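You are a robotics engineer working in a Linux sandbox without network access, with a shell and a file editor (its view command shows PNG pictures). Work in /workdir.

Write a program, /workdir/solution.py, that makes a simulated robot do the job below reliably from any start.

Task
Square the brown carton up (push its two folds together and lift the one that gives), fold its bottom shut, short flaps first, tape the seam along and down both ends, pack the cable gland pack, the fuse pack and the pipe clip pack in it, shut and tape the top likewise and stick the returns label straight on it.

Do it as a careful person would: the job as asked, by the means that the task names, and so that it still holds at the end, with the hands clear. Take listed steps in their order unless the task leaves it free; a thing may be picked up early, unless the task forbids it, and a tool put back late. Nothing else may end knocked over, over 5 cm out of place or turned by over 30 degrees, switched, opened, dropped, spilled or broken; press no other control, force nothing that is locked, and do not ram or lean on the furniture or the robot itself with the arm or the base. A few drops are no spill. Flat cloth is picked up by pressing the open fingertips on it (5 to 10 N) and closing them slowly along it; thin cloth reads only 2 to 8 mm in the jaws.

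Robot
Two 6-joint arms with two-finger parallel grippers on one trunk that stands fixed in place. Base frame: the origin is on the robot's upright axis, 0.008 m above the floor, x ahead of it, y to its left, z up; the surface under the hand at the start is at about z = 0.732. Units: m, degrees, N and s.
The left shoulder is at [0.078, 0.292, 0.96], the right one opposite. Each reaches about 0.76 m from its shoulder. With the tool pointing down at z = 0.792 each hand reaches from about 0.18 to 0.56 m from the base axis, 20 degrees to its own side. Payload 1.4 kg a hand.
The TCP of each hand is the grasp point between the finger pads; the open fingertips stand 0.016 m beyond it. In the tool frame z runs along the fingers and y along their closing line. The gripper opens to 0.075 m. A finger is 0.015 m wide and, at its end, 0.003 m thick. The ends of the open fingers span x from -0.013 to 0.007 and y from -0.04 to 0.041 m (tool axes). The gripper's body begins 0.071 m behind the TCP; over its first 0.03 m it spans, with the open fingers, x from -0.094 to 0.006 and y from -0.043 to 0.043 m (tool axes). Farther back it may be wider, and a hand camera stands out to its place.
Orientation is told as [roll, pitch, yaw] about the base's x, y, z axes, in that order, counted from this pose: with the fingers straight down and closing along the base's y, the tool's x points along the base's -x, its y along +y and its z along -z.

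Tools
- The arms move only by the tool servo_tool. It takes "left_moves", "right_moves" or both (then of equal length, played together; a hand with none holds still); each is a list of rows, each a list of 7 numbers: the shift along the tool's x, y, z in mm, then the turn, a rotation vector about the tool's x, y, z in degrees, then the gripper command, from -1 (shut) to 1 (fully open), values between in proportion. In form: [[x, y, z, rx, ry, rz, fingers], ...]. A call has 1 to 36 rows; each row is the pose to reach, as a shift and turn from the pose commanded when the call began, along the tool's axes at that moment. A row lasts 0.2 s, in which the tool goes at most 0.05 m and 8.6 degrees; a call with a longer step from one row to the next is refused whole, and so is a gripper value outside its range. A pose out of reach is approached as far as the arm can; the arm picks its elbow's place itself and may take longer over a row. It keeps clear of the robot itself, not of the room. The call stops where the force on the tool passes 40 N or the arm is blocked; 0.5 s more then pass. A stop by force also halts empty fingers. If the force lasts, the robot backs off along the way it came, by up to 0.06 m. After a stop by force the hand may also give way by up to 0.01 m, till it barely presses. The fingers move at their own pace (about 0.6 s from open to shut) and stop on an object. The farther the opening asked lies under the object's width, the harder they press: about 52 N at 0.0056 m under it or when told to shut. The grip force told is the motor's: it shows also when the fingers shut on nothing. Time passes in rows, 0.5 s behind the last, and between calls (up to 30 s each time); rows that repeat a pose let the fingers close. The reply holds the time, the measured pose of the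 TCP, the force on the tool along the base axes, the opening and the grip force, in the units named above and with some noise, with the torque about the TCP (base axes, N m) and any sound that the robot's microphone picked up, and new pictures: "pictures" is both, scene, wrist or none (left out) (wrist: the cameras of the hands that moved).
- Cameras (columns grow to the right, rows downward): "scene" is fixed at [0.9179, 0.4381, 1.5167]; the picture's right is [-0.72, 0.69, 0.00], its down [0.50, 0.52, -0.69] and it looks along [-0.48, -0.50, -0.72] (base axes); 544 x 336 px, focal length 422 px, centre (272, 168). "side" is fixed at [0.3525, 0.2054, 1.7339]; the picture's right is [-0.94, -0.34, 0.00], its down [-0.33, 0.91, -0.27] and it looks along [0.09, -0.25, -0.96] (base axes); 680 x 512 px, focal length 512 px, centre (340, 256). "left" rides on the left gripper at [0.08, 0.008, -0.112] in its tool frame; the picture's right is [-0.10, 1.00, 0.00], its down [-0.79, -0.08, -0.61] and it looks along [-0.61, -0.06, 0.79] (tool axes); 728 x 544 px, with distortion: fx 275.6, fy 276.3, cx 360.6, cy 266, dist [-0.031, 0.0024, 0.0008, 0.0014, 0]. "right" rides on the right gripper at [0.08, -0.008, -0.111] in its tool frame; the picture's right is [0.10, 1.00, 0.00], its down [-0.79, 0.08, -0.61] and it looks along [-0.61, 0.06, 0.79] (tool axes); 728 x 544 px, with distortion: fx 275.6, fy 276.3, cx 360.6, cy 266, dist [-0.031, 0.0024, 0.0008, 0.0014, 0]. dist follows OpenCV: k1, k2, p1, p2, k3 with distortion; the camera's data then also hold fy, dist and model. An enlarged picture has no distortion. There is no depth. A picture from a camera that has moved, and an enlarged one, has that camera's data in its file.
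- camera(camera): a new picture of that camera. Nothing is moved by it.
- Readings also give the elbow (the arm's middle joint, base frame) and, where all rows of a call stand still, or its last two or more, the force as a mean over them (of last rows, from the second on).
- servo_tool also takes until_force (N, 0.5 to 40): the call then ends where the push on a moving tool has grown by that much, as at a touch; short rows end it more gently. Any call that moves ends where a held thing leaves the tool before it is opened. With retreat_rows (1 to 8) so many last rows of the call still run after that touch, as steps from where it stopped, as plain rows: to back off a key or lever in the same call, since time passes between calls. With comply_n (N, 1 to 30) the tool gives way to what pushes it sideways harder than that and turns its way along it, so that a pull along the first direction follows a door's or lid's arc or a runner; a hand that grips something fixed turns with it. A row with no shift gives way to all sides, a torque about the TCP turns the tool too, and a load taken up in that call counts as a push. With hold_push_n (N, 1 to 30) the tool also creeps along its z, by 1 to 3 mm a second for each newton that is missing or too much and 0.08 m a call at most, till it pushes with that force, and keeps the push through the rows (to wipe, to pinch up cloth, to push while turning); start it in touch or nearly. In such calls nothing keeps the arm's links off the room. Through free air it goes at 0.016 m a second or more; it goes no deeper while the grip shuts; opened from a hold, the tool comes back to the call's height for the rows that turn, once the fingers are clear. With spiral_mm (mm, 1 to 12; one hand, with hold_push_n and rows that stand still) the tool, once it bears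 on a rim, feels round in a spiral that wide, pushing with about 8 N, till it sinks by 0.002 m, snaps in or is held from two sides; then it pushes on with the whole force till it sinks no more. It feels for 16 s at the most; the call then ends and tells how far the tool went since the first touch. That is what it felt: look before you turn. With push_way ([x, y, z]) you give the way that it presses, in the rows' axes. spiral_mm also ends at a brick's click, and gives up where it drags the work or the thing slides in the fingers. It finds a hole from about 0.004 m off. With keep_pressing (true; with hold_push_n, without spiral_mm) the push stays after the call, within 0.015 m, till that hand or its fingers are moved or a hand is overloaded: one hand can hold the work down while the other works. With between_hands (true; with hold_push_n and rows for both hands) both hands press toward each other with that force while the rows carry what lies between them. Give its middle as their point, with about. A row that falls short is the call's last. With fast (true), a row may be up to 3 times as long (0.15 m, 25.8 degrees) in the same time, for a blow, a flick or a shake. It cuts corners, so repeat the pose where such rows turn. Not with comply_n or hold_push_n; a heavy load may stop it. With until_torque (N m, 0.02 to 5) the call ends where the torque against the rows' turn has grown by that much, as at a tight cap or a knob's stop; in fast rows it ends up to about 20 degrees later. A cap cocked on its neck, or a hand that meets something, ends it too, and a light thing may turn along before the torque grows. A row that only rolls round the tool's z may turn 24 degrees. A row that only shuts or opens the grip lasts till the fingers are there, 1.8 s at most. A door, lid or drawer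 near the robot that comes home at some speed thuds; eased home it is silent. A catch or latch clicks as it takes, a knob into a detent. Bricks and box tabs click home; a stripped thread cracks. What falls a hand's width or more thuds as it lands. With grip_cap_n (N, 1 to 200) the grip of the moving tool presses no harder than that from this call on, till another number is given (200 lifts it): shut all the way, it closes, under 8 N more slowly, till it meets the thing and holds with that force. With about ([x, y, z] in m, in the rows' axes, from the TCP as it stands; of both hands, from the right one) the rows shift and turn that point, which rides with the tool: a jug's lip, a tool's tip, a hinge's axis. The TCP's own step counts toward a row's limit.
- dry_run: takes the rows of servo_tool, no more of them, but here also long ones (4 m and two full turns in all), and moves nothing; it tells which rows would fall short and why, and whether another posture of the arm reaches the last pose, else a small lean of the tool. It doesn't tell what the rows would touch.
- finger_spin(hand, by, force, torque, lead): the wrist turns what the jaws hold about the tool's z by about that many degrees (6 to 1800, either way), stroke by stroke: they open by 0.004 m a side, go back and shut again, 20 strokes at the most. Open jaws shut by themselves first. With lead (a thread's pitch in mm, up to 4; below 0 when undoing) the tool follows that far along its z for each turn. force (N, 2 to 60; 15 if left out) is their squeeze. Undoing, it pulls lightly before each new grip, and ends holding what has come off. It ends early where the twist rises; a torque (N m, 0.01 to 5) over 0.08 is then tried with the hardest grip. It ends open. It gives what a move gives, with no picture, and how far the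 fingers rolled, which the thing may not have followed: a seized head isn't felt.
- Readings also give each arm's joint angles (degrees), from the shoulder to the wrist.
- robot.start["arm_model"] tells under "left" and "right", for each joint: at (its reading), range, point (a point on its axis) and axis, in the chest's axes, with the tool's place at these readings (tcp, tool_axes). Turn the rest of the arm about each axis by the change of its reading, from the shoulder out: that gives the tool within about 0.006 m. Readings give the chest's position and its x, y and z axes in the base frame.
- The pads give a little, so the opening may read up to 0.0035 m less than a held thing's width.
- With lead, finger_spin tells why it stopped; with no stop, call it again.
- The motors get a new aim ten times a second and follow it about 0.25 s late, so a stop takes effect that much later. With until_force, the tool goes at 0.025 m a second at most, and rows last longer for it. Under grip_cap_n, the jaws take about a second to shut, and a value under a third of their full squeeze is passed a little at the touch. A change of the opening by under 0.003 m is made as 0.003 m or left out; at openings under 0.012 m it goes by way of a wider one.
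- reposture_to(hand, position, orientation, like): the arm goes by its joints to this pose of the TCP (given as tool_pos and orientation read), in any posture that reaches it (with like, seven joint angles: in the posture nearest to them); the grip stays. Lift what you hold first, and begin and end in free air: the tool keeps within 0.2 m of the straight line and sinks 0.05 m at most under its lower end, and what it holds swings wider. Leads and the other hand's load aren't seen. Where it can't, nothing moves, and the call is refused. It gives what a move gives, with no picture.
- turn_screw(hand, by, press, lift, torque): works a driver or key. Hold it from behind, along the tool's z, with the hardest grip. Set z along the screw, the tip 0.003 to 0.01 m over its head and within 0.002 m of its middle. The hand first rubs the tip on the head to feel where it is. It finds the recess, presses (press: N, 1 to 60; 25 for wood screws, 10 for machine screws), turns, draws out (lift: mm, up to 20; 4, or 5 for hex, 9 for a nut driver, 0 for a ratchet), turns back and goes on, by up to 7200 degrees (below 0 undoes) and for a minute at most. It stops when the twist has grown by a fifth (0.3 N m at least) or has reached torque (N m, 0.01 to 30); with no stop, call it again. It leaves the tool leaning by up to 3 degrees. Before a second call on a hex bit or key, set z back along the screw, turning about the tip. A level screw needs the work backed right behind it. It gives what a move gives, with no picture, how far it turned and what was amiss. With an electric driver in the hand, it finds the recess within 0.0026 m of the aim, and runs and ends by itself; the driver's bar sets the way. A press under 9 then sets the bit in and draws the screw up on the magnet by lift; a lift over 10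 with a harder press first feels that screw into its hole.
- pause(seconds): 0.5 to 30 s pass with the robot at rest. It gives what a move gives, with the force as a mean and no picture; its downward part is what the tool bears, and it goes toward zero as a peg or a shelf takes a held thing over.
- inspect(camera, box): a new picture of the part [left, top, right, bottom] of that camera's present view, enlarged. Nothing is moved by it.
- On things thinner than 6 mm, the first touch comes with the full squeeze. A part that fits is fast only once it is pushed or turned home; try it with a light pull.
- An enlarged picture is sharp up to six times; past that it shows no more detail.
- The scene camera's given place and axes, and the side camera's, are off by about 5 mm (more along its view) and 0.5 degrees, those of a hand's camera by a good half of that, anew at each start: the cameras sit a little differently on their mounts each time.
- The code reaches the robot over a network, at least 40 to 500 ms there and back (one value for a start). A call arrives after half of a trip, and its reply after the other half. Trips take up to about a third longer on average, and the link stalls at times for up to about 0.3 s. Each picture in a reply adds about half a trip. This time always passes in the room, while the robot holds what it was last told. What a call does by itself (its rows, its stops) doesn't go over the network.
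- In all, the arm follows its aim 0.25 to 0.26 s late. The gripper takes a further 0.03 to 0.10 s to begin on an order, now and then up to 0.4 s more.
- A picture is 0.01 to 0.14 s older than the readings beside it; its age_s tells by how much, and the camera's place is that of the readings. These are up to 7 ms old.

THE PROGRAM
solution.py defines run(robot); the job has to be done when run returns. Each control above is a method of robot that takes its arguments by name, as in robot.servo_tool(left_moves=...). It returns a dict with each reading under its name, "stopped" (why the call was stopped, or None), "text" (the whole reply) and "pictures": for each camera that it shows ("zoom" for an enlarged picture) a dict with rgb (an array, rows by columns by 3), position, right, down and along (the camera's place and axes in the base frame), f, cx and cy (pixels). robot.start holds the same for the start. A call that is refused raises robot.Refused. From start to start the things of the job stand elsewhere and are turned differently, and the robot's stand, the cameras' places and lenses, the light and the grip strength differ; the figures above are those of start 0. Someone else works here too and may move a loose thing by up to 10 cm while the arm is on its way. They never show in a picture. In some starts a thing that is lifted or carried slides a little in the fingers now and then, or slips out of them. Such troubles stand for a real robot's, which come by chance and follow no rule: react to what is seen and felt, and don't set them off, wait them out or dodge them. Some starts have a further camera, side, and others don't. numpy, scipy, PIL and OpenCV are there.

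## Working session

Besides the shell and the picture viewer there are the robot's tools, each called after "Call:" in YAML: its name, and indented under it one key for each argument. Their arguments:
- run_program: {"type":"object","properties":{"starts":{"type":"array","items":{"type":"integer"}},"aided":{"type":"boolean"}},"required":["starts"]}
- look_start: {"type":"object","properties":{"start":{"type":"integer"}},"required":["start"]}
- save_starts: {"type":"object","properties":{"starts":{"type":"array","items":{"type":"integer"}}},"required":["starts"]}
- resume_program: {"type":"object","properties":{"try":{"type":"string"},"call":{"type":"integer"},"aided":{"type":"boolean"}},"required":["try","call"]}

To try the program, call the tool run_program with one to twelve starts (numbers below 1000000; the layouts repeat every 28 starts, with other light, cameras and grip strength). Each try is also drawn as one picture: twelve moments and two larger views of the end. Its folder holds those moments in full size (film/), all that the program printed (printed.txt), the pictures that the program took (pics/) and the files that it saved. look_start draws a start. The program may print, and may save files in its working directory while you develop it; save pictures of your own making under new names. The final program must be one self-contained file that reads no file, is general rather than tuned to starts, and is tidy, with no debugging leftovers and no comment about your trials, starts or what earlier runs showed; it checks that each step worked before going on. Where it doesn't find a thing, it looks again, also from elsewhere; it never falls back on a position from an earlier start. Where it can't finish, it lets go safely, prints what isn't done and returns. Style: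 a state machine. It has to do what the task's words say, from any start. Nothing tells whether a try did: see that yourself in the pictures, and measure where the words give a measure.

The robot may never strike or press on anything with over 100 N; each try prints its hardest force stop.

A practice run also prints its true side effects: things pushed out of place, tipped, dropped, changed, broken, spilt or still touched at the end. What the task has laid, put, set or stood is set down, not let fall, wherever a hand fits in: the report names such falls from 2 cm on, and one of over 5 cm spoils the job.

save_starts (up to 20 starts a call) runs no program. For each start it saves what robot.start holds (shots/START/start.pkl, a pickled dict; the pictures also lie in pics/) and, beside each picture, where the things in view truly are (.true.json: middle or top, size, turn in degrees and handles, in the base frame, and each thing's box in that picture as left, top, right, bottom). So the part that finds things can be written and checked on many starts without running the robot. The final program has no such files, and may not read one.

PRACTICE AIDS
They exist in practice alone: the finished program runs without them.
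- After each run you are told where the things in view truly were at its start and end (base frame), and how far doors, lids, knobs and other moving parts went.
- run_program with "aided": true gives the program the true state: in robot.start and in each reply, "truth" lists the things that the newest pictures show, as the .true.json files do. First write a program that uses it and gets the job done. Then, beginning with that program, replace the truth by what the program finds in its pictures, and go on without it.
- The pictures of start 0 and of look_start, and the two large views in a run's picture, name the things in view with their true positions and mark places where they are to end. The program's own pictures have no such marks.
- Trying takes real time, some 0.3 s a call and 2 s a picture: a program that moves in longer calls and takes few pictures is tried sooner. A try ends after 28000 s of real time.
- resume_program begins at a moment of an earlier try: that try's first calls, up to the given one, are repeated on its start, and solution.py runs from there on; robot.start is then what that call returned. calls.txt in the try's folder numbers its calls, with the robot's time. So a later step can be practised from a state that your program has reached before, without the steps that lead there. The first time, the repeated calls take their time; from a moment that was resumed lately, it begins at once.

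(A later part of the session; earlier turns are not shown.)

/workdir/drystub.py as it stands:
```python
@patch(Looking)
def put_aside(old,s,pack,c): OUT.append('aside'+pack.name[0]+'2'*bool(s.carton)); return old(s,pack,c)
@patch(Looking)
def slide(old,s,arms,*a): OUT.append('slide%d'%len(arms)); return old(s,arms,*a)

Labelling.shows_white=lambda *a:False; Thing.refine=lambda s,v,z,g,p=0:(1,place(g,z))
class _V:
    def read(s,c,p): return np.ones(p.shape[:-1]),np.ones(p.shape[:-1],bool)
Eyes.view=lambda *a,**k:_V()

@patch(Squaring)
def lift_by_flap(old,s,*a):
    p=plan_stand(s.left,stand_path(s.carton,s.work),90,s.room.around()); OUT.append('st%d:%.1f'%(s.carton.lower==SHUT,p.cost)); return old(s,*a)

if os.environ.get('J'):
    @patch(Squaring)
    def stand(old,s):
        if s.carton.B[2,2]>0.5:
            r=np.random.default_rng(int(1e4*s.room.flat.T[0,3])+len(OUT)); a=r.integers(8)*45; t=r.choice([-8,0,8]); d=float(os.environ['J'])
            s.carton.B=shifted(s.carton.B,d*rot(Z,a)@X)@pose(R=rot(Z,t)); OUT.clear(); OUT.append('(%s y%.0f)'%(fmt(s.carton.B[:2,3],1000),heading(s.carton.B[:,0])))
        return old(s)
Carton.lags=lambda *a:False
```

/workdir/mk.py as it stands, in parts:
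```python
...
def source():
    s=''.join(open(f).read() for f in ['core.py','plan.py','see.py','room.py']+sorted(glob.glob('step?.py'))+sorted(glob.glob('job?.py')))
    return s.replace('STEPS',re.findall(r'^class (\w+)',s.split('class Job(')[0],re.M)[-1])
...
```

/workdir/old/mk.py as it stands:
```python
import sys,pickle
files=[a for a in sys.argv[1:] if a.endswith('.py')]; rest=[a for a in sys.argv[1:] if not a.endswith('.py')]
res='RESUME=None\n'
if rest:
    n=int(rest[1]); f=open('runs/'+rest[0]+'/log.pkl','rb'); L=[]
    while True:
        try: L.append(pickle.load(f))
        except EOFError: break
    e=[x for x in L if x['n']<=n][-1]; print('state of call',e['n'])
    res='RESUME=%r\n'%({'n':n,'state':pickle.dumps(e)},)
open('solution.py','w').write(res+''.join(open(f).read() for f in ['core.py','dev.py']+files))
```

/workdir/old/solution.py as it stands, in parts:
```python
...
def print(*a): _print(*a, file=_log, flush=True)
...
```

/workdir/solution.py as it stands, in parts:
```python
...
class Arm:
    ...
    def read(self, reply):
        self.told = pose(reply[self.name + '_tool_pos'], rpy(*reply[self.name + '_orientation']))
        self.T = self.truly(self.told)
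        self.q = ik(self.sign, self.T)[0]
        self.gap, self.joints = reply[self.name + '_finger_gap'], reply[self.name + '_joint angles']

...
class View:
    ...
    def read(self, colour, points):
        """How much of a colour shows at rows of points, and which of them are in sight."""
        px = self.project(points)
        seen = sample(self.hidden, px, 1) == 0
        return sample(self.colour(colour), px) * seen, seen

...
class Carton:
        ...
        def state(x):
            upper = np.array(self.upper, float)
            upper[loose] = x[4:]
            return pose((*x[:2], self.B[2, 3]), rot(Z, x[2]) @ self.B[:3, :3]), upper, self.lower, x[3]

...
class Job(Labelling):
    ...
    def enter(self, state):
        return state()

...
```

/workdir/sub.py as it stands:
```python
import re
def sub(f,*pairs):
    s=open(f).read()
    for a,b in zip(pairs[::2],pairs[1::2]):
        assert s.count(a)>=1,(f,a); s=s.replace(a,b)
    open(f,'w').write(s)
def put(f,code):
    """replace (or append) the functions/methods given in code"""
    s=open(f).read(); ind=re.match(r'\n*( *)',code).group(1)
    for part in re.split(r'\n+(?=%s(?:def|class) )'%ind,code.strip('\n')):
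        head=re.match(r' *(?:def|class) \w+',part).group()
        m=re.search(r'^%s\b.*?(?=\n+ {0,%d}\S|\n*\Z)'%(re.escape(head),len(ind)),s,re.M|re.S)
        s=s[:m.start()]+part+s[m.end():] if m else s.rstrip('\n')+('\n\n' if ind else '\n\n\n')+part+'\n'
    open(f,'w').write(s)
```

```bash
cd /workdir && cat job4.py job5.py job9.py
```

```text
class Packing(Taping):
    """Turning the carton over and filling it."""

    def turn_over(self):
        """From here on the carton's frame points to its top."""
        self.carton = Carton(self.carton.B @ pose(R=rot(X, 180)), 180 - self.carton.corner, OPENED, SHUT)
        return self.turn

    def turn(self):
        """Lifted off its middle, the carton swings round by a quarter turn. If it has slipped, it may have rolled onto any side."""
        there = on_its_side(self.room, self.work)
        if self.carton.others:
            below = place(spot_of(there), self.room.z)
            self.carton.B, self.carton.others = there, [B for y in (-0.06, 0.09) for B in self.carton.postures(below @ pose(y * Y))]
            self.look_at(self.left, app(there, -0.11 * X), (0.36, 0.43))
            self.locate()
        distance, angle = apart(self.carton.B, there)
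        if self.carton.B[2, 2] > 0.5 or distance < 0.035 and angle < 12:
            return self.stand
        self.lift_by_walls(PIVOT, 0.187 if angle > 60 else 0.135, there)
        return self.turn

    def take_pack(self):
        arm, room = self.left, self.room
        pack = next((pack for pack in room.packs if 'pack the ' + pack.name not in self.done), None)
        if pack is None:
            return self.fold_short_flaps
        self.centre()
        try:
            plan_packing(arm, room, pack, self.carton)
        except Setback:
            self.put_aside(pack, app(self.carton.B, rim(0.3, 0.24, FLOOR)))
        self.fetch(arm, pack, lambda: plan_packing(arm, room, pack, self.carton))
        return self.stow_pack

    def stow_pack(self):
        body, arm, B = self.body, self.left, self.carton.B
        pack = next(pack for pack in self.room.packs if pack.held is not None)
        self.stand_by(self.right, [Balls(arm.balls(ik(arm.sign, way_in(B, pack, pack.held))[0]).reshape(-1, 4))])
        body.travel(arm, way_in(B, pack, pack.held)[0], self.obstacles())
        self.check_hold(arm, pack)
        if self.moved():
            return self.stow_pack
        poses = list(way_in(B, pack, pack.held))
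        for k, T in enumerate(poses[:-1]):
            body.go(arm, T, speed=0.06)
            if np.linalg.norm(arm.error()) > 0.018:
                body.go(arm, poses[k::-1], speed=0.06)
                raise Setback('the hand does not go into the carton')
            body.settle(arm, tries=2)
        for aside in np.outer([0, 0.005, 0.009], np.sign(BERTHS[pack.name].across) * B[:3, 1]):
            above, down = (shifted(T, aside) for T in poses[-2:])
            body.go(arm, [above, down, Way(down, -1.5 * Z)], speed=0.04)
            if arm.error()[2] < 0.005:
                break
        if arm.error()[2] > 0.02:
            body.go(arm, poses[::-1], speed=0.06)
            raise Setback('the %s does not go down into the carton' % pack.name)
        arm.carry()
        pack.T, pack.held = arm.T @ inv(pack.held), None
        body.go(arm, arm.goal)
        body.grip(arm, pack.size[1] + 0.007)
        body.go(arm, poses[-2::-1], speed=0.06)
        if not self.inside(pack):
            pack.fallen = True
            raise Setback('the %s is not in the carton' % pack.name)
        return self.take_pack

    def inside(self, pack):
        """Looks into the carton from above, and counts a pack as packed if its colour shows there.
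        A little of that will do if something covers the card where the pack was laid."""
        self.rest(self.left, self.obstacles(), -20)
        self.look_at(self.right, app(self.carton.B, 0.03 * X), (0.33, 0.38), 0.97)
        view = self.eyes.view('right')
        area = view.read(pack.colour, app(self.carton.B, grid((-0.1, -0.07), (0.1, 0.07), 0.005, 0)))[0].sum() * 0.005 ** 2
        card, seen = view.read('brown', app(pack.T, grid(-pack.size / 4, pack.size / 4, 0.005, pack.size[2])))
        covered = not pack.fallen and card.sum() < 0.5 * seen.sum()
        if area > (0.01 if covered else 0.12) * pack.size[0] * pack.size[1]:
            self.done.add('pack the ' + pack.name)
        return 'pack the ' + pack.name in self.done


class Labelling(Packing):
    """Sticking the label on the shut top."""

    def take_label(self):
        body, arm, room, label = self.body, self.left, self.room, self.room.label
        if label.held is not None:
            return self.lay_label
        self.rest(self.right, self.obstacles())
        if self.shows_white(self.locate() @ LABEL_PLACE):
            return self.press_label
        held = plan_label(arm, room, self.carton, 0.018 + 0.004 * self.setbacks['take_label'])
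        body.travel(arm, label_way(room, self.carton)[0] @ held, self.obstacles(), LABEL_GAP)
        seen = self.aim_at(arm, label)
        if seen is None:
            return self.take_label
        poses = seen @ inv(label.T) @ label_way(room, self.carton) @ held
        body.travel(arm, poses[0], self.obstacles(), LABEL_GAP)
        body.settle(arm)
        body.go(arm, poses[1], speed=0.04)
        body.settle(arm, tries=1)
        body.grip(arm, 0, 20)
        body.go(arm, poses[2], speed=0.04)
        arm.carry(balls=[(*(d * poses[2, 2, :3] + 0.016 * Z), 0.035) for d in (-0.03, -0.07)])
        body.clear(arm)
        if self.shows_white(label.T, [self.eyes.view(arm.name)]):
            arm.carry()
            raise Setback('the label has stayed on its feeder')
        label.held = held
        return self.lay_label

    def shows_white(self, T, views=None):
        """Whether the label is seen to lie in this pose."""
        points = app(T, grid((-0.03, -0.02), (0.03, 0.05), 0.005, LABEL_HEIGHT))
        white, seen = np.sum([view.read('white', points) for view in views or self.glances(points[6, 6], 0.15)], (0, 2, 3))
        return white > 0.3 * seen

    def lay_label(self):
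        body, arm, room = self.body, self.left, self.room
        body.travel(arm, label_way(room, self.carton)[3] @ room.label.held, self.obstacles())
        if self.moved():
            return self.lay_label
        poses = label_way(room, self.carton) @ room.label.held
        body.go(arm, poses[3], speed=0.06)
        body.settle(arm)
        body.go(arm, list(poses[4:]), speed=0.04)
        return self.press_label

    def press_label(self):
        """The right fingertip presses each third of the label on, and holds it while the left hand comes off the glue."""
        body, (left, right), label = self.body, self.body.arms, self.room.label
        spots = plan_press(right, self.carton, self.room.around(), left)
        body.travel(right, spots[0, 0], self.obstacles(), 0)
        for k, (above, on) in enumerate(spots):
            body.go(right, [above, on, Way(on, -7 * Z)], speed=0.04, rest=3)
            if k == 1 and label.held is not None:
                body.go(right, Way(on, -13 * Z))
                label.held = None
                left.carry()
                body.grip(left, 0.012)
                body.go(left, shifted(left.goal, -0.05 * self.carton.B[:3, 0]), speed=0.025)
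                self.withdraw(left)
            body.go(right, [on, above], speed=0.06)
        self.withdraw(right)
        return self.check_label

    def check_label(self):
        T = self.locate() @ LABEL_PLACE
        self.look_at(self.right, self.carton.B[:3, 3], (0.33, 0.38), 0.9)
        share, seen = self.room.label.refine(self.glances(self.carton.B[:3, 3], 0.2), T[2, 3], spot_of(T))
        self.rest(self.right, self.obstacles())
        if share < 0.4:
            raise Setback('the label is not to be seen on the carton')
        if apart(seen, T)[1] < 6:
            self.done.add('stick the label on straight')


# The states in their order. A setback sends the job back to the first one of its line.
STAGES = [('survey', 'measure'), ('arrange', 'square'), ('stand',), ('turn_gun',), ('fold_short_flaps',), ('fold_long_flaps',),
          ('take_gun', 'cover', 'start_tape', 'finish_tape'), ('park_gun',), ('turn_over',), ('turn',), ('take_pack', 'stow_pack'),
          ('return_gun',), ('take_label', 'lay_label', 'press_label', 'check_label')]
TASKS = ['square the carton', 'fold the bottom', 'tape the bottom', 'pack the cable gland pack', 'pack the fuse pack',
         'pack the pipe clip pack', 'fold the top', 'tape the top', 'put the tape gun back', 'stick the label on straight']
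MOST_ENTRIES, MOST_SETBACKS = 20, 6


class Job(Labelling):
    """The state machine. Each state is a method that returns the next one."""

    def run(self, state):
        entries, setbacks = Counter(), self.setbacks
        while state:
            name = state.__name__
            entries[name] += 1
            first = next(stage[0] for stage in STAGES if name in stage)
            if name == first:
                self.body.clear(*self.body.arms)
            try:
                if entries[name] > MOST_ENTRIES:
                    raise Setback('this step is not getting anywhere')
                state = self.enter(state)
            except Exception as setback:
                print('%s: %s' % (name, setback))
                setbacks[name] += 1
                go_on = self.recover() and setbacks[name] < MOST_SETBACKS
                state = go_on and getattr(self, first)
        left = [task for task in TASKS if task not in self.done]
        print('Not done: %s.' % ', '.join(left) if left else 'The job is done.')

    def enter(self, state):
        return state()

    def recover(self):
        """Returns whether the hands could be brought clear."""
        for _ in range(3):
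            try:
                self.come_away()
                return True
            except Exception as setback:
                print('recover: %s' % setback)
        return False

    def come_away(self):
        """Both hands stop pressing, put back what they hold and go to rest. What they have lost is looked for."""
        body, room = self.body, self.room
        if self.work is None:
            return
        if self.carton:
            self.carton.sprung = True
        body.move(*(arm.goal for arm in body.arms))
        held = {getattr(self, thing.holder): thing for thing in [room.gun] + room.packs if thing.held is not None}
        for arm in [arm for arm in held if arm.gap < 0.01]:
            self.feel(arm, held.pop(arm))
        self.retrace()
        for arm, thing in held.items():
            self.put(arm, thing, thing.T)
        for thing in [room.gun] + room.packs:
            if thing.fallen and not (thing in room.packs and self.carton and self.inside(thing)):
                self.set_right(thing)
            thing.fallen = False

    def set_right(self, thing):
        """Finds a thing that has fallen and brings it to lie as it did. The gun may also have rolled out of reach."""
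        for _ in range(9):
            self.seek(thing, self.obstacles())
            up = thing.T[2, 2].round()
            if not up:
                self.lay_flat(thing)
            elif thing is self.room.gun and not in_reach(self.right, thing, moving_holds(up), self.room.around(thing), 4 + up):
                self.draw([self.right], thing, [HUB.mean(0) * [1, 1, up > 0]], 10)
            elif up < 0:
                self.put(self.right, thing, self.fetch(self.right, thing, lambda: plan_roll(self.right, self.room, self.work)))
            else:
                return
        raise Setback('the %s cannot be set right' % thing.name)

    def lay_flat(self, thing):
        """Pushes over a thing that stands on edge. A gun that has no room to fall is taken as it stands, if the hand gets at it."""
        around, way = self.obstacles(thing), None
        if thing is self.room.gun and spacing(thing.T, ROLL - 0.09 * Z, around[1:]) < 0:
            with suppress(Setback):
                way = plan_park(self.right, self.room, self.work)
        if way:
            self.turn_gun()
        else:
            plan, arm = plan_topple(self.body.arms, self.room, thing, around)
            self.prod(arm, plan)

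    def retrace(self):
        """The hands go back the way they came since they were last in free air, and grasp nothing. From there the empty ones go to rest."""
        body, busy = self.body, list(self.body.arms)
        trail, body.trail = body.trail, []
        try:
            while busy and trail:
                for arm in [arm for arm in busy if trail[-1].get(arm, 0) is None or arm.clearance(arm.q, self.obstacles()) > 0.015]:
                    if arm.order:
                        arm.carry()
                    if not arm.weight:
                        self.rest(arm, self.obstacles())
                    busy.remove(arm)
                ways = {arm.name: Way(way.T, gap=max(way.gap, arm.order)) for arm, way in trail.pop().items() if arm in busy}
                if ways:
                    body.move(**ways, speed=0.08)
        finally:
            body.trail = trail
            body.clear(*(arm for arm in body.arms if arm not in busy))


def run(robot):
    job = Job(robot)
    job.run(job.survey)
```

```bash
cd /workdir && cat mk.py; grep -n "enter" dev.py dry.py drystub.py solution.py; python3 -m pyflakes solution.py 2>&1 | head; awk '{ if (length($0)>140) c++ } END {print c+0, "long lines"}' solution.py
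```

```text
"""mk.py [until=state,..] [try state[#k]] [as=state] [extra.py ..] | final"""
import sys,pickle,glob,re
def source():
    s=''.join(open(f).read() for f in ['core.py','plan.py','see.py','room.py']+sorted(glob.glob('step?.py'))+sorted(glob.glob('job?.py')))
    return s.replace('STEPS',re.findall(r'^class (\w+)',s.split('class Job(')[0],re.M)[-1])
def records(run):
    f=open('runs/'+run+'/log.pkl','rb')
    while True:
        try: yield pickle.load(f)
        except EOFError: return
if __name__=='__main__':
    A=sys.argv[1:]
    if A==['final']: open('solution.py','w').write(source()); sys.exit()
    kw=dict(a.split('=') for a in A if '=' in a); rest=[a for a in A if '=' not in a and not a.endswith('.py')]; res=None
    if rest:
        ns=[int(l.split()[1]) for l in open('runs/%s/log.txt'%rest[0]) if l.startswith('= ') and l.split()[2]==rest[1].split('#')[0]]
        n=ns[int((rest[1]+'#0').split('#')[1])]; res={'n':n,'state':[b for k,m,b in records(rest[0]) if k=='state' and m==n and rest[1].split('#')[0].encode() in b][0],'as':kw.get('as')}; print('resume',rest[0],n)
        if 'at' in kw: res['n']=int(kw['at']); res['arms']=[b for k,m,b in records(rest[0]) if k=='move' and m<=res['n']][-1]
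    open('solution.py','w').write(source()+'\nRESUME=%r\nUNTIL=%r\n'%(res,kw.get('until','').split(','))+''.join(open(f).read() for f in ['dev.py']+[a for a in A if a.endswith('.py')]))
dev.py:85:    def enter(old, s, state):
dev.py:92:            print('!SETBACK' if isinstance(e, Setback) else '!CRASH', D.n, e if isinstance(e, Setback) else repr(e), [f.name + ':%d' % f.lineno for f in traceback.extract_tb(e.__traceback__) if f.name not in ('enter', '<lambda>')]); raise
solution.py:2718:                state = self.enter(state)
solution.py:2727:    def enter(self, state):
python3.13: No module named pyflakes
6 long lines
```

```bash
cd /workdir && python3 - <<'E'
from sub import *
sub('mk.py', "open('solution.py','w').write(source()); sys.exit()", "open('solution.py','w').write(source().replace('self.enter(state)','state()').replace('    def enter(self, state):\\n        return state()\\n\\n','')); sys.exit()")
E
python3 mk.py final; grep -n "enter" solution.py; python3 - <<'E'
import ast,re,collections
s=open('/workdir/solution.py').read()
t=ast.parse(s)
names=collections.Counter(re.findall(r'[A-Za-z_]\w*',s))
defs=set()
for n in ast.walk(t):
    if isinstance(n,(ast.FunctionDef,ast.ClassDef)): defs.add(n.name)
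    if isinstance(n,ast.Import) or isinstance(n,ast.ImportFrom):
        for a in n.names: defs.add(a.asname or a.name)
for n in t.body:
    if isinstance(n,ast.Assign):
        for x in ast.walk(n.targets[0]):
            if isinstance(x,ast.Name): defs.add(x.id)
print('unused',[d for d in defs if names[d]<2])
# unused locals / args
for f in ast.walk(t):
    if isinstance(f,ast.FunctionDef):
        st={x.id for x in ast.walk(f) if isinstance(x,ast.Name) and isinstance(x.ctx,ast.Store)}|{a.arg for a in f.args.args}
        ld={x.id for x in ast.walk(f) if isinstance(x,ast.Name) and isinstance(x.ctx,ast.Load)}
        u=st-ld-{'_','self'}
        if u: print(f.name,u)
E
grep -n "#" solution.py | grep -v "# ----" | cut -c1-170; grep -n -i "open(\|truth\|debug\|print(" solution.py | cut -c1-150
```

```text
unused []
agreement {'T', 'views'}
117:STIFFNESS = np.array([80, 80, 80, 10, 10, 10.0])        # N m per radian
118:DEAD_BAND = np.array([0.1, 0.6, 0.5, 0.6, 0.4, 0.3])    # degrees by which friction holds a joint back
119:LEAST_BEND = 12                                         # an elbow that is stretched straight may lock
122:WRIST = np.array([-0.0441, 0, -0.1664])                 # in tool axes
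175:# Balls (x, y, z, radius; millimetres, tool axes) that enclose one finger and the rest of the hand.
587:FLAT, OPENED, SHUT = 2, (0, 0, 0, 0), (90, 90, 90, 90)      # angles: of the corners at first, and of the flaps
1054:# What matters in carrying a thing: its weight and middle, its working point, balls that enclose it, its width
1055:# between the jaws, how wide they open and how hard they grip for it, and how far it may lie off in them.
1309:# Steps of opening the carton: the angle at its corners, the push between its folds, and the push of each hand downward.
1614:ON_WALL, ON_TOP = 0.1255, 0.064                             # the roller's axis in the carton's frame
1615:LEG, SEAM = (0.006, 0.023, 0.041), np.linspace(0.104, -0.101, 12)     # where it presses the tape on
2695:# The states in their order. A setback sends the job back to the first one of its line.
2720:                print('%s: %s' % (name, setback))
2725:        print('Not done: %s.' % ', '.join(left) if left else 'The job is done.')
2734:                print('recover: %s' % setback)
```

```bash
cd /workdir && cp solution.py old/final_180.py
```

```text
(no output)
```

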